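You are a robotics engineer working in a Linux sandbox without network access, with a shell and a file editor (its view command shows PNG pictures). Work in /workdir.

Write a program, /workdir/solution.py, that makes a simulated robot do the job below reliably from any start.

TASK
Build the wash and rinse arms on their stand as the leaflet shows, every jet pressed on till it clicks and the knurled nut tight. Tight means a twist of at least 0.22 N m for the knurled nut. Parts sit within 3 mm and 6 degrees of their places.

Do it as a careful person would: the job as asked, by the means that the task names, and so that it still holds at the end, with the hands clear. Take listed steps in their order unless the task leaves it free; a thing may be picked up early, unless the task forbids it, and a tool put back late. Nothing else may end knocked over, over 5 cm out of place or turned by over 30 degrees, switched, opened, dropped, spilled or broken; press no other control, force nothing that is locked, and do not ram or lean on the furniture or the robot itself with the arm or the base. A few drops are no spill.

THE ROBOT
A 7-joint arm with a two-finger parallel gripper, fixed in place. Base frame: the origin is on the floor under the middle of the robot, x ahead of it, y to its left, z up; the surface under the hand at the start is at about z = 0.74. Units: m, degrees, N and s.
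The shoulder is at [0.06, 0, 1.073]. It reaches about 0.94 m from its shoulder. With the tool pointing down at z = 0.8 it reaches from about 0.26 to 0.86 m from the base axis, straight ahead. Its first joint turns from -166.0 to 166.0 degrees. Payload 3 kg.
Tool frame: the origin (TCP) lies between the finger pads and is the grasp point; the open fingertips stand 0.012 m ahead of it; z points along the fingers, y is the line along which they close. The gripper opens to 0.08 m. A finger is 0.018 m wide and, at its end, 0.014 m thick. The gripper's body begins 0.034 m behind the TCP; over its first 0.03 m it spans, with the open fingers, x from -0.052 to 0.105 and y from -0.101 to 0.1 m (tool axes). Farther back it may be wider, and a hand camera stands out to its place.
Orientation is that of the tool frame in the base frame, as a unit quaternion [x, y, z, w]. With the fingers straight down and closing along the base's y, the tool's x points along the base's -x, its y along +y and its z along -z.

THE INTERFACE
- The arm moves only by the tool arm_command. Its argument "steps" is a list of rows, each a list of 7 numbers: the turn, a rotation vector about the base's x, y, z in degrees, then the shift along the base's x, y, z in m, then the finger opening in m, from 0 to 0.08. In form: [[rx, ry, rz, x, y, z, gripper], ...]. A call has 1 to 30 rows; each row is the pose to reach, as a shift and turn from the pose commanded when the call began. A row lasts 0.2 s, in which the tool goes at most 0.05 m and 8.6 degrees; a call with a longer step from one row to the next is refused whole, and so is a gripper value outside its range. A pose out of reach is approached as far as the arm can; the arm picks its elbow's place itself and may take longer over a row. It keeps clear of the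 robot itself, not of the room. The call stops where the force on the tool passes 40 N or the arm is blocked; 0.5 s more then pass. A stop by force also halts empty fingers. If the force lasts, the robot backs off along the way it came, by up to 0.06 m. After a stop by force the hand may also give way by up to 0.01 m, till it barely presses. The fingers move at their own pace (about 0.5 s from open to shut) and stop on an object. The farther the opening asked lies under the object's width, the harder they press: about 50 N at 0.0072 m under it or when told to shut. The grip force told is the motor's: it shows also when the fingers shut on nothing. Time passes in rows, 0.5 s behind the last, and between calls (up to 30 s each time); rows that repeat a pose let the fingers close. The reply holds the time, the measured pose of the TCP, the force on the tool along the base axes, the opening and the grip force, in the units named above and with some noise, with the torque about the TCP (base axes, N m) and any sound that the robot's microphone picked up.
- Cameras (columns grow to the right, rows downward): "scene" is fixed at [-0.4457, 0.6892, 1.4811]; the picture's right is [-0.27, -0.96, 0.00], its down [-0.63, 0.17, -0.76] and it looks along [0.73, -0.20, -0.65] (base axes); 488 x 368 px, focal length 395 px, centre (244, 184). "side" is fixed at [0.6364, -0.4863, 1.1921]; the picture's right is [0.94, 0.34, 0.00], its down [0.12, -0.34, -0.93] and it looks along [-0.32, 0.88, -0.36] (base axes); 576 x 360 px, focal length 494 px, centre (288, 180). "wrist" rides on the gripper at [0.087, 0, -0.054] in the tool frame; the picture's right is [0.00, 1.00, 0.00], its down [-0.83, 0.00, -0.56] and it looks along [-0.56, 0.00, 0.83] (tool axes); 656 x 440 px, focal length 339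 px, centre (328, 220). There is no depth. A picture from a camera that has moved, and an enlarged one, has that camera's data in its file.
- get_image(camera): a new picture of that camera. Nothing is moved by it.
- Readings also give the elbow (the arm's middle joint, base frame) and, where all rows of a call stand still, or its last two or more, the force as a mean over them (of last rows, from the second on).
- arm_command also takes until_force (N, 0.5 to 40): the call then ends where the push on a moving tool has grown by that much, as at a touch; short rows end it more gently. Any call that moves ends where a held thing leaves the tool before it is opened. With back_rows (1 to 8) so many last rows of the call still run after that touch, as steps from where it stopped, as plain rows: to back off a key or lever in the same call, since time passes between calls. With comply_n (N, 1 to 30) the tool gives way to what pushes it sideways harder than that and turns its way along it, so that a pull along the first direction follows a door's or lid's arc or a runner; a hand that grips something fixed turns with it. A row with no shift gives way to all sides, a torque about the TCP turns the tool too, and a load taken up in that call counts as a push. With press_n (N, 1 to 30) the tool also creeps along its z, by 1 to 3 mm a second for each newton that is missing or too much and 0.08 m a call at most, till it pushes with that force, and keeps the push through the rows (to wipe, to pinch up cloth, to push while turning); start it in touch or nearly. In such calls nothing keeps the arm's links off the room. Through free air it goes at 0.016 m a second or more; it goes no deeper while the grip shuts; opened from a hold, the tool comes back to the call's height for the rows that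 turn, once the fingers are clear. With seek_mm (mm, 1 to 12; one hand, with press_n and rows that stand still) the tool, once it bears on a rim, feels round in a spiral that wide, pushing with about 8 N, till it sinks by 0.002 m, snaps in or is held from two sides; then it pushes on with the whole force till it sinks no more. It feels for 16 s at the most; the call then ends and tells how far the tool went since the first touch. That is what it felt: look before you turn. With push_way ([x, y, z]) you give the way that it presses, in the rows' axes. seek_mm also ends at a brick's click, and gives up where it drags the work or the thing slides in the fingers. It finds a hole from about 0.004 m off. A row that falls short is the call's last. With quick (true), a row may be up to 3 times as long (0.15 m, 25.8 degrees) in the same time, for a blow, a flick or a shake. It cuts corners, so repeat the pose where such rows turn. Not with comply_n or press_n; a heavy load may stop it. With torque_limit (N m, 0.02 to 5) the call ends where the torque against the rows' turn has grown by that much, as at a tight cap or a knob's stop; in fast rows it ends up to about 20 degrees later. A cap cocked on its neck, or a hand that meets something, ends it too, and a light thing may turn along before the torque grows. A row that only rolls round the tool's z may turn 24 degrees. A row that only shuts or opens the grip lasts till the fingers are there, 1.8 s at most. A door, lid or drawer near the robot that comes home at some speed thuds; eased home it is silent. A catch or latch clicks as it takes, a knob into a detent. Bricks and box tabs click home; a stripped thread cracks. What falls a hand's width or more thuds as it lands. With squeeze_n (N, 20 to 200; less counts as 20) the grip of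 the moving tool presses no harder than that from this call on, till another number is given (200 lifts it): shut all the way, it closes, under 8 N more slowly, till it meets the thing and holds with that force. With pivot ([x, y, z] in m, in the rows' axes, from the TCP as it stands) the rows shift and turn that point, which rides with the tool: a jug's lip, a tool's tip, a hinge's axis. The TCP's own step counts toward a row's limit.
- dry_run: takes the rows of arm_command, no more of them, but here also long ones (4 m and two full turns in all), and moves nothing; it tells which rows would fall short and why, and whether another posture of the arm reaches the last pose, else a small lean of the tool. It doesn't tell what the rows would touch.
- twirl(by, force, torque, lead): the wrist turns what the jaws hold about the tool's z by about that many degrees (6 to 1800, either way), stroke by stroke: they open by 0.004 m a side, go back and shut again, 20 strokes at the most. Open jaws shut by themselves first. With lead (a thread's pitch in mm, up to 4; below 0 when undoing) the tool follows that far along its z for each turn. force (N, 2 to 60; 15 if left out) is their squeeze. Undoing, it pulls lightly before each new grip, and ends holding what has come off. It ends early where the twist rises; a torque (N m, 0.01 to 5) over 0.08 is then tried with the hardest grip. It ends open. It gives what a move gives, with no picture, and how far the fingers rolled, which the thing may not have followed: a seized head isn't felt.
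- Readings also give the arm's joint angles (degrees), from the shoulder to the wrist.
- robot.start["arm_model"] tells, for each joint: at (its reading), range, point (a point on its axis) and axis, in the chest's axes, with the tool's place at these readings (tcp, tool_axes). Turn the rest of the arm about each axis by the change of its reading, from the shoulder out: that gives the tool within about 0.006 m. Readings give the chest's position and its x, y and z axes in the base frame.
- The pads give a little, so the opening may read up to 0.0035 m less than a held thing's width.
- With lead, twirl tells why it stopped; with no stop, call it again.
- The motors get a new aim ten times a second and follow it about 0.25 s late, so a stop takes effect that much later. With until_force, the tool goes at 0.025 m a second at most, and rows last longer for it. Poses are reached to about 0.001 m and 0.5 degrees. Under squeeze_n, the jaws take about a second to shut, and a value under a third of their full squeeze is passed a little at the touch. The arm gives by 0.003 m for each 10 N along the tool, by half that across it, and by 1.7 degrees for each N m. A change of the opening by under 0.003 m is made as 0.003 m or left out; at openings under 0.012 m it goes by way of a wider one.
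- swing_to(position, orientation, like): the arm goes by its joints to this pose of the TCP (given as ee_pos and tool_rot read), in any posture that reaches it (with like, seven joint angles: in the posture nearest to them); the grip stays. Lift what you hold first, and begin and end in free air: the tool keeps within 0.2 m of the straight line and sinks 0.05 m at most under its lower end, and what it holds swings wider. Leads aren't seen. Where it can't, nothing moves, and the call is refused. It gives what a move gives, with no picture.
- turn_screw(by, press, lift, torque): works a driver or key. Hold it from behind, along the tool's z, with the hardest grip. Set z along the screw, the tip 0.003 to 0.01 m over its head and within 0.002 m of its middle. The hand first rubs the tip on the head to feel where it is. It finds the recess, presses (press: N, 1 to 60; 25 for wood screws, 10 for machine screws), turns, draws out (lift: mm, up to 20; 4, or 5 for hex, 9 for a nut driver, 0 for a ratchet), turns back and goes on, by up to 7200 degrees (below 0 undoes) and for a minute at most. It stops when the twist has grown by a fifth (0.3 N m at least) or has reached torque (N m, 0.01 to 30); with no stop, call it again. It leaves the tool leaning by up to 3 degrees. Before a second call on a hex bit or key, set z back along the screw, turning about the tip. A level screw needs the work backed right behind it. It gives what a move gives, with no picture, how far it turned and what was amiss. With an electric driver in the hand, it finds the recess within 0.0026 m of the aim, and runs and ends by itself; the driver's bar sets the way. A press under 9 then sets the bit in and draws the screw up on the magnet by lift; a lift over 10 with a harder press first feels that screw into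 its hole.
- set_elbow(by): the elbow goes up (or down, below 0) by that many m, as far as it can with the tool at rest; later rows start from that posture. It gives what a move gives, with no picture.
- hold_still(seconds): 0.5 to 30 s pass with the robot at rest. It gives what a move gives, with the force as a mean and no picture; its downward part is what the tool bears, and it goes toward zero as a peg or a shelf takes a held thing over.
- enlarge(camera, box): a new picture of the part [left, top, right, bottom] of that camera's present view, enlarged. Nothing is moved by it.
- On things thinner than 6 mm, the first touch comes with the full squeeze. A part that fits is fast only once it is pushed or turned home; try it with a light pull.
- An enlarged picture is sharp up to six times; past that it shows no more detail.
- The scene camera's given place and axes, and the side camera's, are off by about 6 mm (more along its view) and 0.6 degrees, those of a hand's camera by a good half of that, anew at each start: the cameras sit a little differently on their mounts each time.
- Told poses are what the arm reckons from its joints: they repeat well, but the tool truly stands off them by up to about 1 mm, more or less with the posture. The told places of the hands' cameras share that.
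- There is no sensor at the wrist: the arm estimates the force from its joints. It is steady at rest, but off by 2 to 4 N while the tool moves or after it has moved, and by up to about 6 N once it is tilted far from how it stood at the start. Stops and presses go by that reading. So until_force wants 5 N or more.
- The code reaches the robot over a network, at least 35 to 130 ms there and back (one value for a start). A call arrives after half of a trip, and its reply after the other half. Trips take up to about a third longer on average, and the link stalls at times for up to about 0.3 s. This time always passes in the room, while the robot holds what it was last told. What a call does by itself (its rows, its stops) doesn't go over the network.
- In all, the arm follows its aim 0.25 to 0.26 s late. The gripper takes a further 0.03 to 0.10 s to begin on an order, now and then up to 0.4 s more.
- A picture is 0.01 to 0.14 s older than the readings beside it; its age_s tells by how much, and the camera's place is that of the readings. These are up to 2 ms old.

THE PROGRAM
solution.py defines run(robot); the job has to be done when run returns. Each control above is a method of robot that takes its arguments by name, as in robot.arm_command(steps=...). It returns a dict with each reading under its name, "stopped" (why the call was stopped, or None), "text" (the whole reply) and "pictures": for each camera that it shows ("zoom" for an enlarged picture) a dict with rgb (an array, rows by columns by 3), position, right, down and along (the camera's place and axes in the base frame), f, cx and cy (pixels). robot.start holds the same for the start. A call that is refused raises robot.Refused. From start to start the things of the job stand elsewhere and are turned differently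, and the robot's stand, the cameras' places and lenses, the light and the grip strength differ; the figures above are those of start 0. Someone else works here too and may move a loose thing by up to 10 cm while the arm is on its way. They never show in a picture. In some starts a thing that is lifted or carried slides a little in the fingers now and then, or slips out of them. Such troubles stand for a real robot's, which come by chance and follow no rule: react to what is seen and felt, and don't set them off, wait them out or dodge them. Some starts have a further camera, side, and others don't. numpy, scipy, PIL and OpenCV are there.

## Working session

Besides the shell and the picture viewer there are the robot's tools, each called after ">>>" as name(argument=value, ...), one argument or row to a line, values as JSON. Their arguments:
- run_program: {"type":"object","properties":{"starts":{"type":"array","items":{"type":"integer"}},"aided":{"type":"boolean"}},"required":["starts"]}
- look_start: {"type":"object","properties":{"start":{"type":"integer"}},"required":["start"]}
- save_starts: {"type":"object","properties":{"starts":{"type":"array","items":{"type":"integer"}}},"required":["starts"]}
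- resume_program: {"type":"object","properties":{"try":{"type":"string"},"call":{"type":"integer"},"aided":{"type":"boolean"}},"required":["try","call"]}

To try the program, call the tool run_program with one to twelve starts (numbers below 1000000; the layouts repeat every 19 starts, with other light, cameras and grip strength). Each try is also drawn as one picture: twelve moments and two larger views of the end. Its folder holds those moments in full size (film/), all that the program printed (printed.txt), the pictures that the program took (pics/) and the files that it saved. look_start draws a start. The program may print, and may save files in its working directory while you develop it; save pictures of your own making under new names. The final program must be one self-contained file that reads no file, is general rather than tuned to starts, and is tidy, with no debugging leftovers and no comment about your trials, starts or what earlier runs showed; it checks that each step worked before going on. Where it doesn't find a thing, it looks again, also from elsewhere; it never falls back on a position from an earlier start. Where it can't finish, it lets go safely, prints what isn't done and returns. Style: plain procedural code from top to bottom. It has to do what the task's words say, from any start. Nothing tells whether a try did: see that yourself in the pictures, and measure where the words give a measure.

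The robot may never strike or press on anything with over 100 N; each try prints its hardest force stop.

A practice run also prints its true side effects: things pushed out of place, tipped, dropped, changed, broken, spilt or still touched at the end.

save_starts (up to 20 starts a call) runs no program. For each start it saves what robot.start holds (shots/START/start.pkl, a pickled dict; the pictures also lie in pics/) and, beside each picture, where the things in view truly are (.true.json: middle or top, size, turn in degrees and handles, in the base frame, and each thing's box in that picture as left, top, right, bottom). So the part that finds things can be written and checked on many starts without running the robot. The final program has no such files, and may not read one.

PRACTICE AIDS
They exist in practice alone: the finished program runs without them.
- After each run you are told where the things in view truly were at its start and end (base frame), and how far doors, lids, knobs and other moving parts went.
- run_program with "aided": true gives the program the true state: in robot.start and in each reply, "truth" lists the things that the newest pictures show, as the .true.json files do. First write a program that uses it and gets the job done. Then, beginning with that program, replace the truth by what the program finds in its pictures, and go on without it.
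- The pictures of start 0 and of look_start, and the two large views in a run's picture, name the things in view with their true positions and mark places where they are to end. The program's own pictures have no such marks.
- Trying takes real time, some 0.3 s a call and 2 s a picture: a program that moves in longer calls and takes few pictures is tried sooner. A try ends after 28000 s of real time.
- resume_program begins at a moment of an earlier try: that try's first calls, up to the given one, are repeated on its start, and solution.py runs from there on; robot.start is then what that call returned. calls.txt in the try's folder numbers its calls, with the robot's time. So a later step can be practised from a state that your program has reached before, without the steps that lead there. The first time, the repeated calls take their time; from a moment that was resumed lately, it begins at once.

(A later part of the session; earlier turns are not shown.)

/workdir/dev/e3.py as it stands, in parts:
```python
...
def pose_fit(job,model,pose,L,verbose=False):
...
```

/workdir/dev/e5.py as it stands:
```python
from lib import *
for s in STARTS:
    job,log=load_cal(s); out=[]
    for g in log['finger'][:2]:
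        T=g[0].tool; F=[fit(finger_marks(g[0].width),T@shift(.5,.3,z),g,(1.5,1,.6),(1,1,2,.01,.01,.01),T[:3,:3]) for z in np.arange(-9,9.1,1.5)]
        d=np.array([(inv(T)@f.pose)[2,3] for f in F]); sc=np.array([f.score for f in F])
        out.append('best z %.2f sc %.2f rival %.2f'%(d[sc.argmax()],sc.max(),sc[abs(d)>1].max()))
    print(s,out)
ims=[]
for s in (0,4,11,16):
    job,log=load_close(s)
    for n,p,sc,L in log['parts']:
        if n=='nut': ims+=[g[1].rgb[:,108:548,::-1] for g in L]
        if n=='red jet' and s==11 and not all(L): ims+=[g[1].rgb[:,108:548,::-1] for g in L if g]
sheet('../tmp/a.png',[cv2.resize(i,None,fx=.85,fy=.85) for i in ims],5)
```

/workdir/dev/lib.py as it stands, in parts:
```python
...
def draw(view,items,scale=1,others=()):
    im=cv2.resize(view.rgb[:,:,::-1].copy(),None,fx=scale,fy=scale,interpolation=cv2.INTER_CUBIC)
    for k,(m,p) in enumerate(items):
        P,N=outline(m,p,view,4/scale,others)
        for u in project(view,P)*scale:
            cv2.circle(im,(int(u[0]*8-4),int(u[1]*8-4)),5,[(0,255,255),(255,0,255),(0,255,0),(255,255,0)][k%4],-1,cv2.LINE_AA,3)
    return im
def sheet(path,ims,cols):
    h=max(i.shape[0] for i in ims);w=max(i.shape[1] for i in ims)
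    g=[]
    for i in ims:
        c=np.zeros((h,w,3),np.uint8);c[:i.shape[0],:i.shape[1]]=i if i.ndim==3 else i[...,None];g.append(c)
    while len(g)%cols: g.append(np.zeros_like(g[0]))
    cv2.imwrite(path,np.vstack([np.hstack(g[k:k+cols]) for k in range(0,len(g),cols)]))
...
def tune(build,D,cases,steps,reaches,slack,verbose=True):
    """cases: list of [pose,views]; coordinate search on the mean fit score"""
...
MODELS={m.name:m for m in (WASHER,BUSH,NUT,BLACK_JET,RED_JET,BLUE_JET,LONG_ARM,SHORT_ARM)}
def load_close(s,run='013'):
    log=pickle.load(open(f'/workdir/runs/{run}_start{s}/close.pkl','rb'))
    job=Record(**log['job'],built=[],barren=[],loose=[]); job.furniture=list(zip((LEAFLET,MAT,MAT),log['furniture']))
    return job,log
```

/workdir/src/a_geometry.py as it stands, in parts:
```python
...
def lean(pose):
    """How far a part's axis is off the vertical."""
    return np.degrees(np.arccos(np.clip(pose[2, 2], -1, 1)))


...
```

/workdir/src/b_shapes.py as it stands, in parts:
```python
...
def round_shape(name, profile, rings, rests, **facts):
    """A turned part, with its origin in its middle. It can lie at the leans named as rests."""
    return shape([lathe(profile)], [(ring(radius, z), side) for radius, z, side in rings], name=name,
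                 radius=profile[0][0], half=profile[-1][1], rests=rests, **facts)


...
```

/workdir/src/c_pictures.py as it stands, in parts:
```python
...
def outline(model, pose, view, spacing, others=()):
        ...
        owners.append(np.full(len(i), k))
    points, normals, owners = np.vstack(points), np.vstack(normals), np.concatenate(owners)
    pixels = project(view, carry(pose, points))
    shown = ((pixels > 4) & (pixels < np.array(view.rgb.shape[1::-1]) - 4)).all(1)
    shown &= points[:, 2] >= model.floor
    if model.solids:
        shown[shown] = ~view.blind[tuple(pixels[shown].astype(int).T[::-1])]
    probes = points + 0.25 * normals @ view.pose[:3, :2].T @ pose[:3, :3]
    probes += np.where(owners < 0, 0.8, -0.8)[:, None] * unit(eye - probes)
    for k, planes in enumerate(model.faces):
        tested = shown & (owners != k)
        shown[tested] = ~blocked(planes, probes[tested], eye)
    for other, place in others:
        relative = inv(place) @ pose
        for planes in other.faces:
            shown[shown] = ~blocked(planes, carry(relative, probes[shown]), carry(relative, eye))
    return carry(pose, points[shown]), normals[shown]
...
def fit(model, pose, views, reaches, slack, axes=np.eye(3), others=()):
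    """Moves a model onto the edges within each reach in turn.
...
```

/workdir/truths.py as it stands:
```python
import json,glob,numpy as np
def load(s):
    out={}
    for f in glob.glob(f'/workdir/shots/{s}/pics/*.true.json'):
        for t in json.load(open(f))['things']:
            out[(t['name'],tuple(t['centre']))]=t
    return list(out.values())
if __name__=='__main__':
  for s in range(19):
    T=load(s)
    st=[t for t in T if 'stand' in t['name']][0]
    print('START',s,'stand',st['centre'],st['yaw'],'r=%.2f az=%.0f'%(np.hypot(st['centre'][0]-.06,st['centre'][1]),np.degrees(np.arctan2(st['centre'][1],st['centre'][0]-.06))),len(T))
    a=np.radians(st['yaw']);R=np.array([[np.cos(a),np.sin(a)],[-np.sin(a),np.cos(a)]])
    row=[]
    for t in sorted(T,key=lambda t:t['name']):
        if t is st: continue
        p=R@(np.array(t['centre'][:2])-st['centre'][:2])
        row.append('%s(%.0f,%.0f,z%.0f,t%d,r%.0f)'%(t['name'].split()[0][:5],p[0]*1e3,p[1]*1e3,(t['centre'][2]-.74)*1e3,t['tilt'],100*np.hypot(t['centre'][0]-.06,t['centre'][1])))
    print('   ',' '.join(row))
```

View /workdir/start0/pics/000_scene.png

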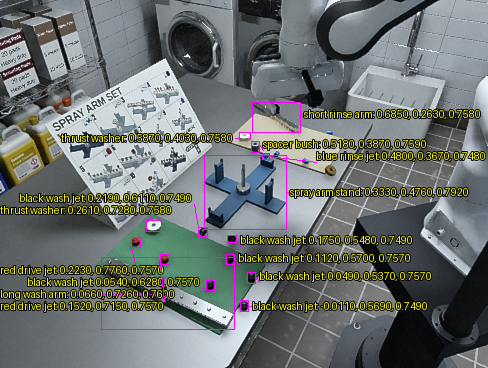

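```bash
cd /workdir && python3 truths.py | cut -c1-900; cat shots/0/pics/000_scene.true.json | python3 -c "
import json,sys
d=json.load(sys.stdin)
print({k:v for k,v in d.items() if k!='things'})
for t in d['things'][:4]: print(t)"
```

```text
START 0 stand [0.333, 0.476, 0.792] -48.0 r=0.55 az=60 16
    black(-300,-106,z17,t0,r63) black(-235,-170,z17,t0,r54) black(-299,-193,z9,t0,r57) black(-218,-101,z17,t0,r57) black(-159,-69,z9,t132,r56) black(-177,6,z9,t90,r63) blue(200,3,z16,t90,r53) blue(179,36,z8,t90,r56) long(-364,-31,z20,t0,r73) red(-297,119,z17,t0,r79) red(-299,25,z17,t0,r72) short(394,119,z18,t7,r68) space(190,78,z19,t0,r60) thrus(-235,115,z18,t0,r76) thrus(224,140,z18,t0,r66)
START 1 stand [0.478, 0.327, 0.792] -36.0 r=0.53 az=38 16
    black(-428,16,z9,t131,r60) black(-262,14,z17,t0,r54) black(-184,-106,z9,t131,r41) black(-306,-117,z17,t0,r42) black(-302,-25,z17,t0,r51) black(-183,39,z9,t0,r55) blue(403,25,z8,t90,r77) blue(394,-44,z8,t90,r71) long(-354,62,z20,t0,r61) red(-410,144,z9,t0,r71) red(-270,200,z17,t0,r72) short(342,-48,z18,t0,r67) space(217,52,z19,t0,r67) thrus(-214,166,z18,t0,r68) thrus(240,94,z18,t0,r72)
START 2 stand [0.348, 0.416, 0.792] -41.0 r=0.51 az=55 16
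    black(-250,-52,z17,t0,r54) black(-310,-47,z17,t0,r58) black(-182,-33,z9,t90,r53) black(-430,-51,z9,t0,r66) black(-299,-175,z9,t0,r48) black(-284,30,z17,t0,r63) blue(411,-121,z8,t90,r52) blue(185,-156,z16,t90,r37) long(-354,10,z20,t0,r66) red(-259,224,z9,t0,r79) red(-292,137,z17,t0,r73) short(342,-39,z18,t0,r54) space(270,15,z19,t0,r56) thrus(-224,126,z18,t0,r69) thrus(224,90,z18,t0,r62)
START 3 stand [0.413, 0.404, 0.792] -45.0 r=0.54 az=49 16
    black(-267,-83,z17,t0,r54) black(-262,24,z17,t0,r63) black(-206,37,z17,t0,r62) black(-177,-139,z9,t90,r45) black(-223,-92,z17,t0,r51) black(-265,-47,z17,t0,r57) blue(400,12,z8,t90,r66) blue(262,-162,z16,t90,r44) long(-358,-3,z20,t0,r66) red(-308,146,z17,t0,r76) red(-293,205,z9,t0,r81) short(345,-3,z18,t0,r62) space(285,128,z19,t0,r71) thrus(-237,122,z18,t0,r71) thrus(224,122,z18,t0,r68)
START 4 stand [0.249, 0.548, 0.792] 0.0 r=0.58 az=71 16
    black(-274,-120,z17,t0,r44) black(-239,-195,z17,t0,r36) black(-183,-192,z9,t90,r36) black(-326,-74,z17,t0,r49) black(-214,-68,z17,t0,r48) black(-270,-15,z17,t0,r54) blue(411,52,z8,t125,r85) blue(204,-171,z16,t90,r54) long(-375,-45,z20,t0,r54) red(-265,223,z9,t0,r77) red(-225,194,z9,t0,r74) short(379,-14,z18,t0,r78) space(180,121,z15,t24,r76) thrus(-262,88,z18,t0,r64) thrus(231,102,z18,t0,r77)
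START 5 stand [0.389, 0.434, 0.792] -46.0 r=0.54 az=53 16
    black(-249,-50,z17,t0,r59) black(-180,51,z9,t131,r65) black(-282,-95,z17,t0,r57) black(-170,-160,z9,t131,r46) black(-249,-144,z17,t0,r52) black(-211,-21,z17,t0,r59) blue(183,-54,z16,t90,r49) blue(321,-103,z16,t90,r50) long(-397,-49,z20,t0,r69) red(-311,213,z9,t0,r85) red(-303,113,z17,t0,r76) short(357,49,z18,t0,r65) space(266,167,z19,t0,r73) thrus(-250,114,z18,t0,r73) thrus(209,122,z18,t0,r67)
START 6 stand [0.605, 0.152, 0.792] -92.0 r=0.57 az=16 16
    black(-169,103,z9,t131,r73) black(-193,-7,z17,t0,r65) black(-196,-184,z9,t132,r51) black(-400,0,z9,t0,r79) black(-221,-83,z17,t0,r60) black(-174,-105,z9,t0,r55) blue(172,-18,z9,t0,r52) blue(276,-20,z16,t90,r53) long(-350,8,z20,t0,r76) red(-458,61,z9,t0,r87) red(-232,227,z9,t0,r87) short(347,16,z18,t0,r58) space(209,87,z19,t0,r63) thrus(-233,137,z18,t0,r79) thrus(229,145,z18,t0,r69)
START 7 stand [0.516, -0.375, 0.792] -135.0 r=0.59 az=-39 16
    black(-402,-30,z9,t0,r72) black(-250,-127,z17,t0,r55) black(-160,0,z9,t180,r63) black(-286,-115,z17,t0,r58) black(-180,-82,z9,t0,r56) black(-163,-125,z9,t131,r51) blue(168,-170,z8,t90,r43) blue(265,-69,z16,t90,r56) long(-353,-5,z20,t0,r71) red(-261,233,z9,t0,r88) red(-287,154,z17,t0,r82) short(403,-103,z17,t7,r60) space(103,161,z11,t0,r75) thrus(-231,120,z18,t0,r76) thrus(230,120,z18,t0,r73)
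START 8 stand [0.651, 0.143, 0.792] -86.0 r=0.61 az=14 16
    black(-309,-168,z17,t0,r60) black(-284,15,z17,t0,r73) black(-169,48,z9,t131,r70) black(-214,-170,z17,t0,r53) black(-419,-96,z9,t0,r72) black(-218,-103,z17,t0,r59) blue(137,-212,z8,t90,r39) blue(205,-219,z16,t90,r39) long(-360,-1,z20,t0,r76) red(-404,127,z9,t0,r89) red(-276,91,z17,t0,r79) short(336,-55,z18,t0,r59) space(250,2,z19,t0,r62) thrus(-230,115,z18,t0,r79) thrus(218,73,z18,t0,r68)
START 9 stand [0.354, 0.42, 0.792] -47.0 r=0.51 az=55 16
    black(-209,-210,z9,t0,r43) black(-296,-143,z17,t0,r54) black(-285,-108,z17,t0,r56) black(-263,-233,z9,t90,r46) black(-289,-21,z17,t0,r62) black(-303,-70,z17,t0,r60) blue(307,10,z16,t90,r55) blue(178,-88,z8,t90,r42) long(-355,-34,z20,t0,r66) red(-265,195,z9,t0,r79) red(-228,37,z17,t0,r63) short(379,107,z18,t0,r67) space(159,57,z12,t90,r56) thrus(-237,95,z18,t0,r69) thrus(223,110,z18,t0,r62)
START 10 stand [0.464, 0.48, 0.792] -48.0 r=0.63 az=50 16
    black(-384,-73,z9,t0,r72) black(-231,-149,z17,t0,r57) black(-228,-88,z17,t0,r62) black(-191,-40,z17,t0,r64) black(-231,16,z17,t0,r71) black(-390,-15,z9,t0,r77) blue(355,-133,z16,t90,r56) blue(306,-144,z16,t90,r53) long(-337,-14,z20,t0,r74) red(-396,50,z9,t0,r83) red(-288,136,z17,t0,r84) short(351,27,z18,t0,r70) space(208,83,z19,t0,r71) thrus(-220,115,z18,t0,r80) thrus(218,140,z18,t0,r77)
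START 11 stand [0.427, 0.51, 0.792] -44.0 r=0.63 az=54 16
    black(-274,-83,z17,t0,r65) black(-185,-130,z17,t0,r56) black(-228,-166,z9,t0,r56) black(-192,-43,z17,t0,r64) black(-187,-7,z17,t0,r67) black(-260,-24,z17,t0,r69) blue(314,-138,z16,t90,r53) blue(230,-160,z16,t90,r48) long(-332,24,z20,t0,r77) red(-420,61,z9,t0,r85) red(-232,185,z17,t0,r87) short(407,-84,z17,t10,r62) space(300,194,z11,t0,r84) thrus(-219,142,z18,t0,r82) thrus(241,134,z18,t0,r77)
START 12 stand [0.244, 0.512, 0.792] -2.0 r=0.54 az=70 16
    black(-394,-69,z9,t0,r50) black(-288,-184,z9,t90,r36) black(-219,-11,z17,t0,r51) black(-398,-15,z9,t0,r55) black(-273,-109,z17,t0,r42) black(-221,-99,z17,t0,r42) blue(337,-129,z16,t90,r64) blue(307,1,z16,t90,r70) long(-333,-1,z20,t0,r54) red(-239,290,z9,t0,r81) red(-255,112,z17,t0,r64) short(363,19,z18,t0,r75) space(262,214,z12,t90,r85) thrus(-211,124,z18,t0,r64) thrus(242,145,z18,t0,r78)
START 13 stand [0.354, 0.406, 0.792] -40.0 r=0.50 az=54 16
    black(-285,-43,z17,t0,r56) black(-210,-3,z17,t0,r55) black(-293,86,z17,t0,r67) black(-317,-10,z17,t0,r60) black(-203,101,z17,t0,r65) black(-246,-96,z17,t0,r49) blue(218,-51,z16,t90,r48) blue(192,41,z16,t90,r56) long(-361,69,z20,t0,r69) red(-460,120,z9,t0,r79) red(-295,170,z17,t0,r75) short(357,-80,z18,t0,r53) space(134,187,z11,t0,r69) thrus(-228,183,z18,t0,r73) thrus(230,143,z18,t0,r67)
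START 14 stand [0.424, 0.426, 0.792] -45.0 r=0.56 az=49 16
    black(-283,-228,z9,t131,r47) black(-336,-87,z17,t0,r61) black(-294,-116,z17,t0,r56) black(-191,52,z17,t0,r65) black(-175,-121,z9,t0,r49) black(-257,-95,z17,t0,r55) blue(269,-83,z16,t90,r53) blue(357,-175,z16,t90,r50) long(-400,-62,z18,t15,r67) red(-304,81,z17,t0,r73) red(-228,19,z17,t0,r64) short(374,83,z18,t0,r72) space(252,181,z11,t0,r77) thrus(-229,99,z18,t0,r71) thrus(227,101,z18,t0,r68)
START 15 stand [0.426, 0.535, 0.792] -46.0 r=0.65 az=56 16
    black(-222,-5,z17,t0,r72) black(-273,-44,z17,t0,r72) black(-200,-59,z9,t0,r66) black(-200,-164,z9,t0,r58) black(-301,-2,z17,t0,r77) black(-312,-85,z17,t0,r71) blue(427,68,z8,t90,r76) blue(180,-157,z16,t90,r48) long(-375,-11,z20,t0,r80) red(-313,84,z17,t0,r85) red(-254,37,z17,t0,r77) short(286,-59,z18,t0,r60) space(242,197,z11,t0,r84) thrus(-255,116,z18,t0,r84) thrus(205,125,z18,t0,r76)
START 16 stand [0.469, 0.38, 0.792] -41.0 r=0.56 az=43 16
    black(-277,6,z17,t0,r60) black(-198,-106,z9,t0,r47) black(-312,-78,z17,t0,r54) black(-172,55,z9,t132,r62) black(-308,53,z17,t0,r66) black(-190,26,z9,t0,r60) blue(432,99,z8,t90,r82) blue(212,-154,z16,t90,r48) long(-362,49,z20,t0,r68) red(-237,246,z9,t180,r82) red(-303,213,z17,t0,r81) short(341,-3,z18,t0,r68) space(278,36,z19,t0,r68) thrus(-232,167,z18,t0,r74) thrus(229,130,z18,t0,r74)
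START 17 stand [0.416, 0.402, 0.792] -48.0 r=0.54 az=48 16
    black(-280,-27,z17,t0,r61) black(-167,-116,z9,t94,r48) black(-404,-149,z9,t0,r60) black(-231,-57,z17,t0,r56) black(-193,-150,z17,t0,r46) black(-179,-62,z9,t90,r53) blue(287,14,z16,t90,r59) blue(211,-70,z16,t90,r49) long(-361,-22,z20,t0,r66) red(-283,191,z9,t0,r80) red(-317,71,z17,t0,r71) short(351,-38,z18,t0,r57) space(300,149,z19,t0,r72) thrus(-246,109,z18,t0,r71) thrus(204,128,z18,t0,r68)
START 18 stand [0.499, 0.347, 0.792] -53.0 r=0.56 az=38 16
    black(-391,-166,z9,t0,r56) black(-415,-107,z9,t131,r62) black(-197,-28,z17,t0,r57) black(-220,-108,z17,t0,r51) black(-173,39,z9,t90,r63) black(-276,-213,z17,t0,r45) blue(275,-70,z16,t90,r56) blue(332,-160,z16,t90,r51) long(-353,-73,z20,t0,r61) red(-455,-11,z9,t0,r72) red(-325,72,z17,t0,r72) short(397,36,z18,t8,r71) space(254,201,z11,t0,r80) thrus(-249,68,z18,t0,r68) thrus(221,127,z18,t0,r72)
{'time_s': 0.0}
{'name': 'spray arm stand', 'centre': [0.333, 0.476, 0.792], 'size': [0.29, 0.24, 0.104], 'yaw': -48.0, 'tilt': 0, 'foot_top_z': [0.74, 0.844], 'box': [204, 155, 286, 229]}
{'name': 'thrust washer', 'centre': [0.261, 0.728, 0.758], 'size': [0.036, 0.034, 0.005], 'yaw': -45.0, 'tilt': 0, 'foot_top_z': [0.756, 0.761], 'box': [146, 220, 161, 231]}
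{'name': 'long wash arm', 'centre': [0.066, 0.726, 0.76], 'size': [0.324, 0.046, 0.024], 'yaw': -133.0, 'tilt': 0, 'foot_top_z': [0.748, 0.772], 'box': [101, 257, 234, 329]}
{'name': 'spacer bush', 'centre': [0.518, 0.387, 0.759], 'size': [0.026, 0.025, 0.022], 'yaw': -73.0, 'tilt': 0, 'foot_top_z': [0.748, 0.77], 'box': [251, 141, 259, 152]}
```

```bash
cd /workdir/dev && python3 e5.py >/dev/null; ls ../tmp | head -50
```

```text
a.png
a0.png
a1.png
b.png
cal0.pkl
cal1.pkl
cal12.pkl
cal14.pkl
cal16.pkl
cal18.pkl
cal3.pkl
cal4.pkl
cal6.pkl
cal7.pkl
cal8.pkl
cal9.pkl
fur0.pkl
fur1.pkl
fur12.pkl
fur14.pkl
fur16.pkl
fur18.pkl
fur3.pkl
fur4.pkl
fur6.pkl
fur7.pkl
fur8.pkl
fur9.pkl
m_scene_0.png
m_scene_1.png
m_scene_2.png
m_scene_3.png
m_side_0.png
m_side_1.png
m_side_2.png
m_side_3.png
m_wrist_0.png
m_wrist_1.png
m_wrist_2.png
m_wrist_3.png
poses.pkl
```

View /workdir/tmp/a.png

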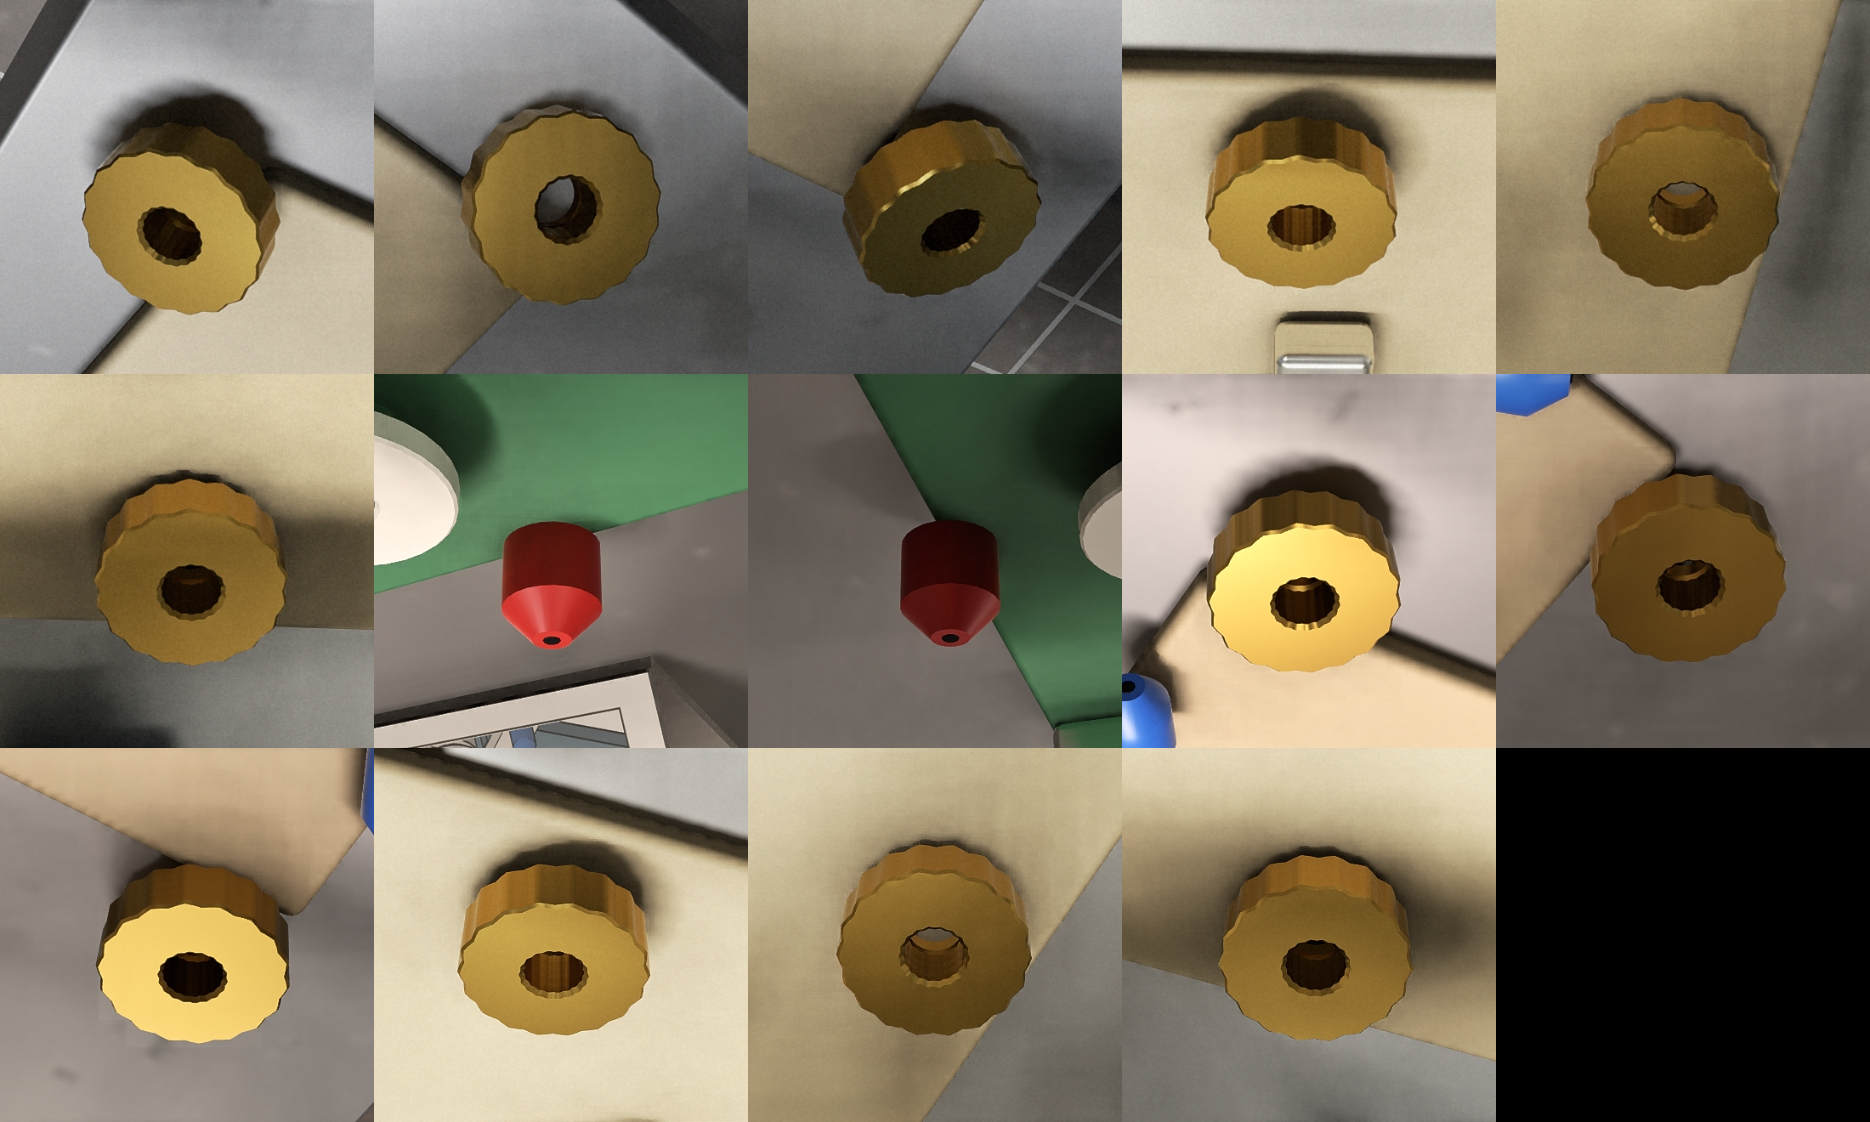

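```bash
cd /workdir/dev && cat > f1.py <<'EOF'
from lib import *
import e3
cases={}
for s in (4,11,12,16,0):
    job,log=load_close(s)
    for i,(n,p,sc,L) in enumerate(log['parts']):
        L=[g for g in L if g]
        if MODELS[n].family=='arm' or len(L)<3: continue
        if len(cases.get(n,[]))>=5: continue
        f,rival,sc,c=e3.pose_fit(job,MODELS[n],p,L)
        for g in L:
            for v in g: v.levels={}
        if f.score>.33: cases.setdefault(n,[]).append([f.pose,[g[1] for g in L],job.table,s,f.score])
pickle.dump({n:[[c[0],c[1]]+c[2:] for c in v] for n,v in cases.items()},open('../tmp/cases.pkl','wb'))
for n,v in cases.items(): print(n,[(c[3],round(c[4],2),round(lean(c[0])),round(c[0][2,3]-c[2],1)) for c in v])
ims=[]
for n in ('washer','bush','blue jet','black jet'):
    for c in cases[n][:2]:
        for v in c[1][:2]: ims.append(draw(v,[(MODELS[n],c[0])])[40:400,148:508])
sheet('../tmp/a.png',ims,4)
EOF
python3 f1.py
```

```text
red jet [(4, np.float64(0.73), 1, np.float64(10.0)), (4, np.float64(0.66), 0, np.float64(10.0)), (11, np.float64(0.57), 1, np.float64(9.3)), (12, np.float64(0.81), 0, np.float64(18.2)), (12, np.float64(0.77), 0, np.float64(10.4))]
blue jet [(4, np.float64(0.56), 89, np.float64(16.5)), (4, np.float64(0.5), 89, np.float64(16.5)), (4, np.float64(0.51), 122, np.float64(8.5)), (4, np.float64(0.45), 89, np.float64(8.5)), (11, np.float64(0.55), 89, np.float64(16.3))]
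nut [(4, np.float64(0.39), 1, np.float64(18.3)), (11, np.float64(0.41), 9, np.float64(11.8)), (12, np.float64(0.41), 0, np.float64(18.2)), (16, np.float64(0.42), 1, np.float64(18.2))]
black jet [(4, np.float64(0.67), 0, np.float64(18.5)), (4, np.float64(0.6), 0, np.float64(18.4)), (4, np.float64(0.56), 0, np.float64(18.3)), (4, np.float64(0.74), 0, np.float64(18.4)), (4, np.float64(0.67), 0, np.float64(18.5))]
washer [(4, np.float64(0.63), 1, np.float64(18.9)), (4, np.float64(0.63), 1, np.float64(18.7)), (11, np.float64(0.7), 0, np.float64(18.3)), (11, np.float64(0.61), 1, np.float64(18.6)), (12, np.float64(0.74), 1, np.float64(18.9))]
bush [(11, np.float64(0.55), 0, np.float64(10.7)), (12, np.float64(0.55), 90, np.float64(13.2)), (16, np.float64(0.66), 0, np.float64(19.1)), (0, np.float64(0.58), 0, np.float64(19.1))]
```

View /workdir/tmp/a.png

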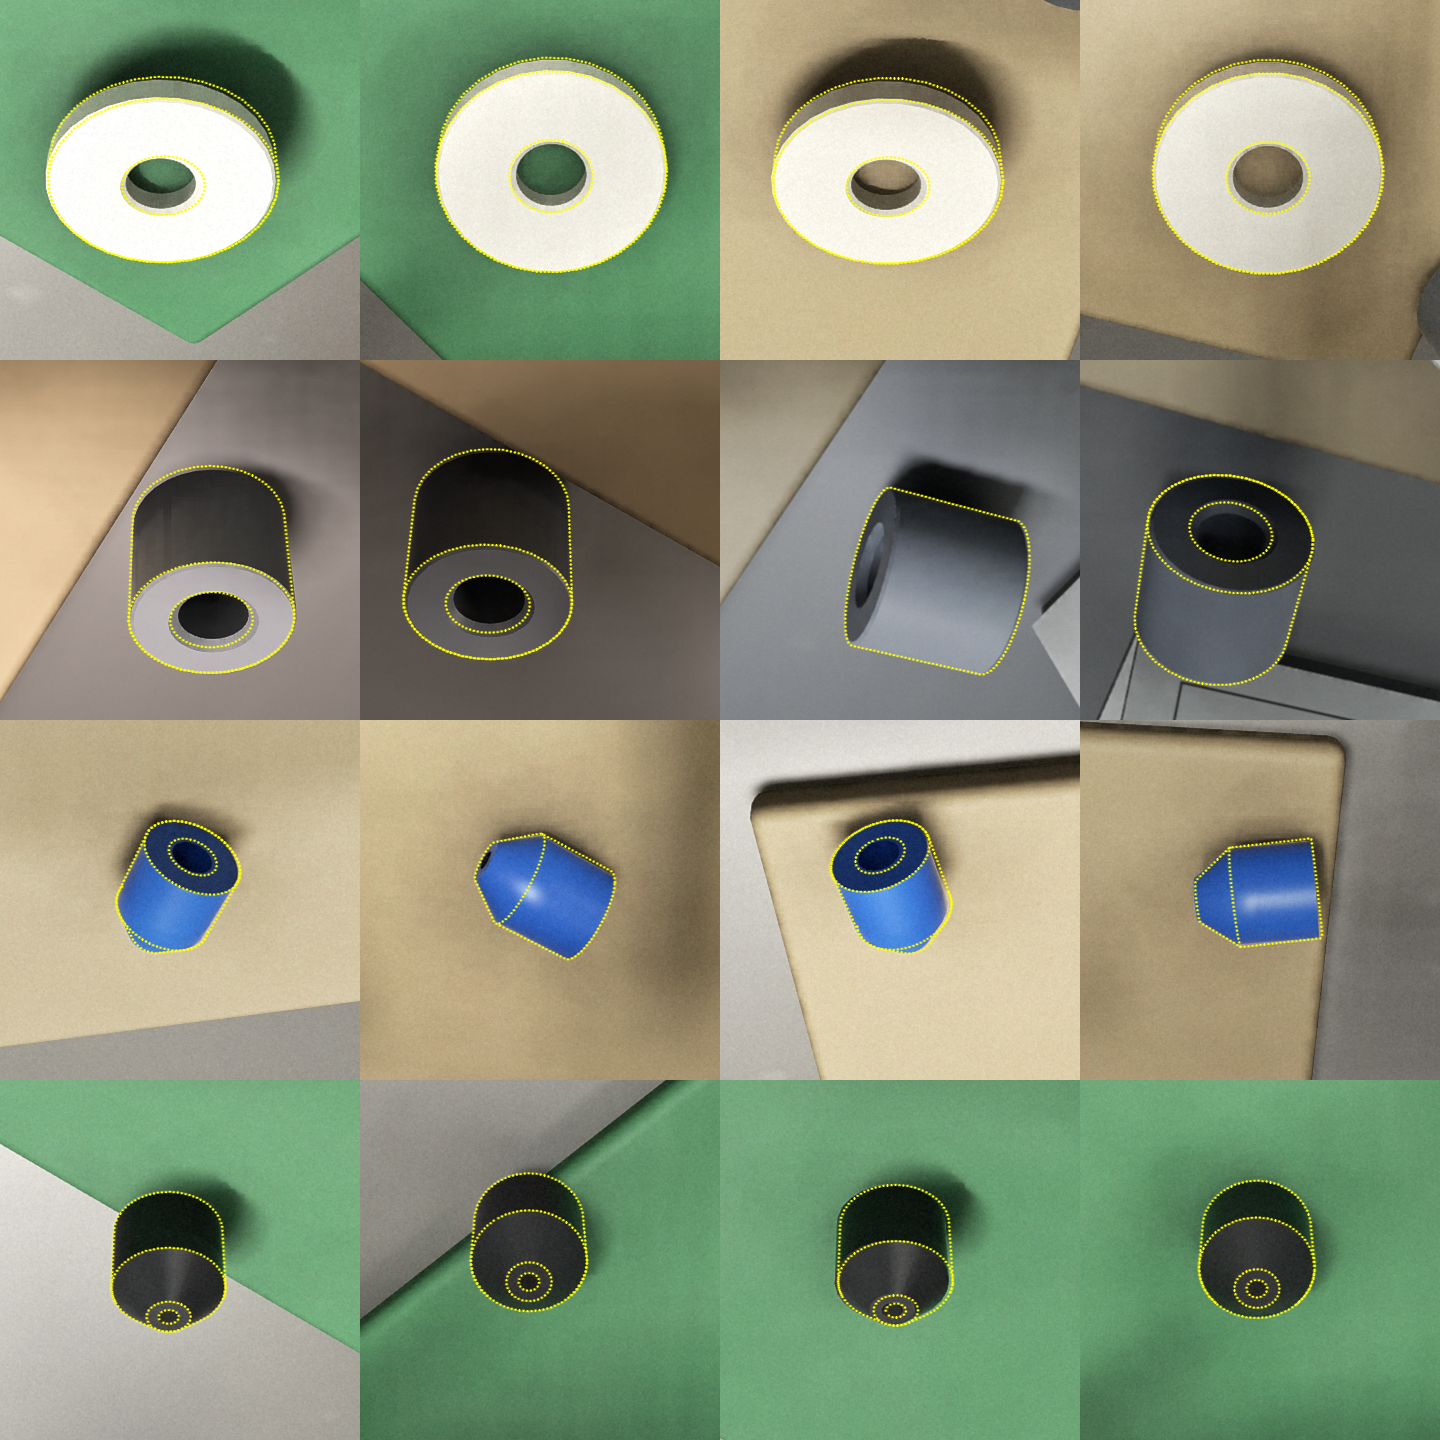

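```bash
cd /workdir/dev && cat > f2.py <<'EOF'
from lib import *
C=pickle.load(open('../tmp/cases.pkl','rb'))
def jet(r,sh,tip,half,hole,sock,ringon=1):
    rings=[(r,-half,-1),(sock,-half,-1),(tip,half,1),(hole,half,1)]+[(r,sh,0)]*ringon
    return round_shape('j',[(r,-half),(r,sh),(tip,half)],rings,(0,))
def col(r,half,c,bore,cb):
    rings=[(x,s*z,s) for x,z in ((r-c,half),(bore,half-cb)) for s in (1,-1)]
    return round_shape('c',[(r-c,-half),(r,c-half),(r,half-c),(r-c,half)],rings,(0,))
R=(1,.7,.5); SL=(1,1,1,5,5,5)
def go(n,build,D,steps):
    cs=C[n] if isinstance(n,str) else sum([C[k][:3] for k in n],[])
    D=tune(build,D,cs,steps,R,SL,False); print(n,{k:round(v,2) for k,v in D.items()},[(round(fit(build(**D),c[0],c[1],R,SL).score,2),round(lean(c[0])),round(float(c[0][2,3]-c[2]),1)) for c in cs],flush=True)
which=sys.argv[1]
if which=='a':
    go(('red jet','black jet'),jet,dict(r=9,sh=3.5,tip=3.4,half=9.5,hole=1.55,sock=5),dict(r=.2,half=.25,sh=.3,tip=.3,hole=.2))
    go('blue jet',lambda **k:jet(**k,ringon=0),dict(r=7.8,sh=3,tip=3.4,half=9.5,hole=1.55,sock=3.6),dict(r=.2,half=.3,sh=.5,tip=.3,hole=.2,sock=.3))
else:
    go('washer',col,dict(r=17.8,half=2.5,c=.5,bore=5.5,cb=1),dict(r=.2,half=.2,c=.2,bore=.2,cb=.3))
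    go('bush',col,dict(r=13,half=11,c=.5,bore=5.5,cb=1.3),dict(r=.2,half=.2,c=.2,bore=.2,cb=.3))
    go('nut',col,dict(r=16.7,half=6,c=.5,bore=5.3,cb=1),dict(r=.2,half=.2,c=.2,bore=.2,cb=.3))
EOF
(python3 f2.py a > ../tmp/fa.txt &  python3 f2.py b > ../tmp/fb.txt; wait); cat ../tmp/fa.txt ../tmp/fb.txt; cd ..; python3 -c "
import truths
for s in (0,4,9,12):
  print({t['name'][:6]+str(t['tilt']):(t['size'],t['foot_top_z']) for t in truths.load(s)})"
```

```text
('red jet', 'black jet') {'r': 8.97, 'sh': 3.41, 'tip': 3.48, 'half': 9.47, 'hole': 1.57, 'sock': 5} [(np.float64(0.74), 1, 10.1), (np.float64(0.67), 0, 10.0), (np.float64(0.58), 1, 9.3), (np.float64(0.68), 0, 18.6), (np.float64(0.61), 0, 18.4), (np.float64(0.6), 0, 18.5)]
blue jet {'r': 7.75, 'sh': 3.32, 'tip': 3.48, 'half': 9.52, 'hole': 1.55, 'sock': 3.28} [(np.float64(0.78), 90, 16.6), (np.float64(0.63), 90, 16.6), (np.float64(0.69), 123, 8.6), (np.float64(0.69), 91, 8.6), (np.float64(0.8), 91, 16.4)]
washer {'r': 18.04, 'half': 2.57, 'c': 0.45, 'bore': 4.9, 'cb': 0.85} [(np.float64(0.62), 1, 19.2), (np.float64(0.69), 1, 19.0), (np.float64(0.78), 0, 18.6), (np.float64(0.72), 1, 18.9), (np.float64(0.71), 0, 19.1)]
bush {'r': 12.98, 'half': 11.02, 'c': 0.48, 'bore': 4.9, 'cb': 0.85} [(np.float64(0.62), 1, 11.1), (np.float64(0.72), 90, 13.3), (np.float64(0.74), 0, 19.6), (np.float64(0.67), 0, 19.6)]
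nut {'r': 17.04, 'half': 5.52, 'c': 0.33, 'bore': 4.7, 'cb': 0.85} [(np.float64(0.41), 0, 19.0), (np.float64(0.45), 8, 12.5), (np.float64(0.45), 1, 19.0), (np.float64(0.45), 1, 18.9)]
{'spray 0': ([0.29, 0.24, 0.104], [0.74, 0.844]), 'thrust0': ([0.036, 0.034, 0.005], [0.756, 0.761]), 'long w0': ([0.324, 0.046, 0.024], [0.748, 0.772]), 'spacer0': ([0.026, 0.025, 0.022], [0.748, 0.77]), 'short 7': ([0.244, 0.036, 0.021], [0.739, 0.776]), 'black 0': ([0.018, 0.018, 0.019], [0.748, 0.767]), 'black 132': ([0.018, 0.018, 0.019], [0.734, 0.763]), 'black 90': ([0.018, 0.018, 0.019], [0.738, 0.76]), 'red dr0': ([0.018, 0.018, 0.019], [0.748, 0.767]), 'blue r90': ([0.016, 0.016, 0.019], [0.74, 0.756])}
{'spray 0': ([0.29, 0.24, 0.104], [0.74, 0.844]), 'thrust0': ([0.036, 0.034, 0.005], [0.756, 0.761]), 'long w0': ([0.324, 0.046, 0.024], [0.748, 0.772]), 'spacer24': ([0.026, 0.025, 0.022], [0.739, 0.771]), 'short 0': ([0.244, 0.036, 0.021], [0.748, 0.769]), 'black 0': ([0.018, 0.018, 0.019], [0.748, 0.767]), 'black 90': ([0.018, 0.018, 0.019], [0.738, 0.76]), 'red dr0': ([0.018, 0.018, 0.019], [0.74, 0.759]), 'blue r125': ([0.016, 0.016, 0.019], [0.735, 0.761]), 'blue r90': ([0.016, 0.016, 0.019], [0.748, 0.764])}
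{'spray 0': ([0.29, 0.24, 0.104], [0.74, 0.844]), 'thrust0': ([0.036, 0.034, 0.005], [0.756, 0.761]), 'long w0': ([0.324, 0.046, 0.024], [0.748, 0.772]), 'spacer90': ([0.026, 0.025, 0.022], [0.74, 0.765]), 'short 0': ([0.244, 0.036, 0.021], [0.748, 0.769]), 'black 0': ([0.018, 0.018, 0.019], [0.748, 0.767]), 'black 90': ([0.018, 0.018, 0.019], [0.738, 0.76]), 'red dr0': ([0.018, 0.018, 0.019], [0.748, 0.767]), 'blue r90': ([0.016, 0.016, 0.019], [0.74, 0.756])}
{'spray 0': ([0.29, 0.24, 0.104], [0.74, 0.844]), 'thrust0': ([0.036, 0.034, 0.005], [0.756, 0.761]), 'long w0': ([0.324, 0.046, 0.024], [0.748, 0.772]), 'spacer90': ([0.026, 0.025, 0.022], [0.736, 0.769]), 'short 0': ([0.244, 0.036, 0.021], [0.748, 0.769]), 'black 0': ([0.018, 0.018, 0.019], [0.748, 0.767]), 'black 90': ([0.018, 0.018, 0.019], [0.738, 0.76]), 'red dr0': ([0.018, 0.018, 0.019], [0.748, 0.767]), 'blue r90': ([0.016, 0.016, 0.019], [0.748, 0.764])}
```

```bash
cd /workdir && sed -i 's/np.where(owners < 0, 0.8, -0.8)/np.where(owners < 0, 2, -0.8)/' src/c_pictures.py && cd dev && sed -i 's/bore=5.5,cb=1.3/bore=5.4,cb=1/; s/cb=.3))/cb=.2))/; s/half=6,c=.5/half=5.6,c=.4/' f2.py && python3 f2.py b | sed 's/np.float64//g'
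```

```text
washer {'r': 18.04, 'half': 2.58, 'c': 0.46, 'bore': 5.54, 'cb': 0.9} [((0.68), 1, 19.2), ((0.71), 1, 19.0), ((0.79), 0, 18.6), ((0.72), 1, 18.9), ((0.73), 0, 19.1)]
bush {'r': 12.96, 'half': 11.0, 'c': 0.43, 'bore': 5.54, 'cb': 1.45} [((0.64), 1, 11.1), ((0.71), 90, 13.3), ((0.76), 0, 19.6), ((0.7), 0, 19.7)]
nut {'r': 17.11, 'half': 5.42, 'c': 0.38, 'bore': 5.41, 'cb': 0.79} [((0.42), 0, 19.0), ((0.46), 8, 12.5), ((0.48), 1, 19.0), ((0.47), 1, 19.0)]
```

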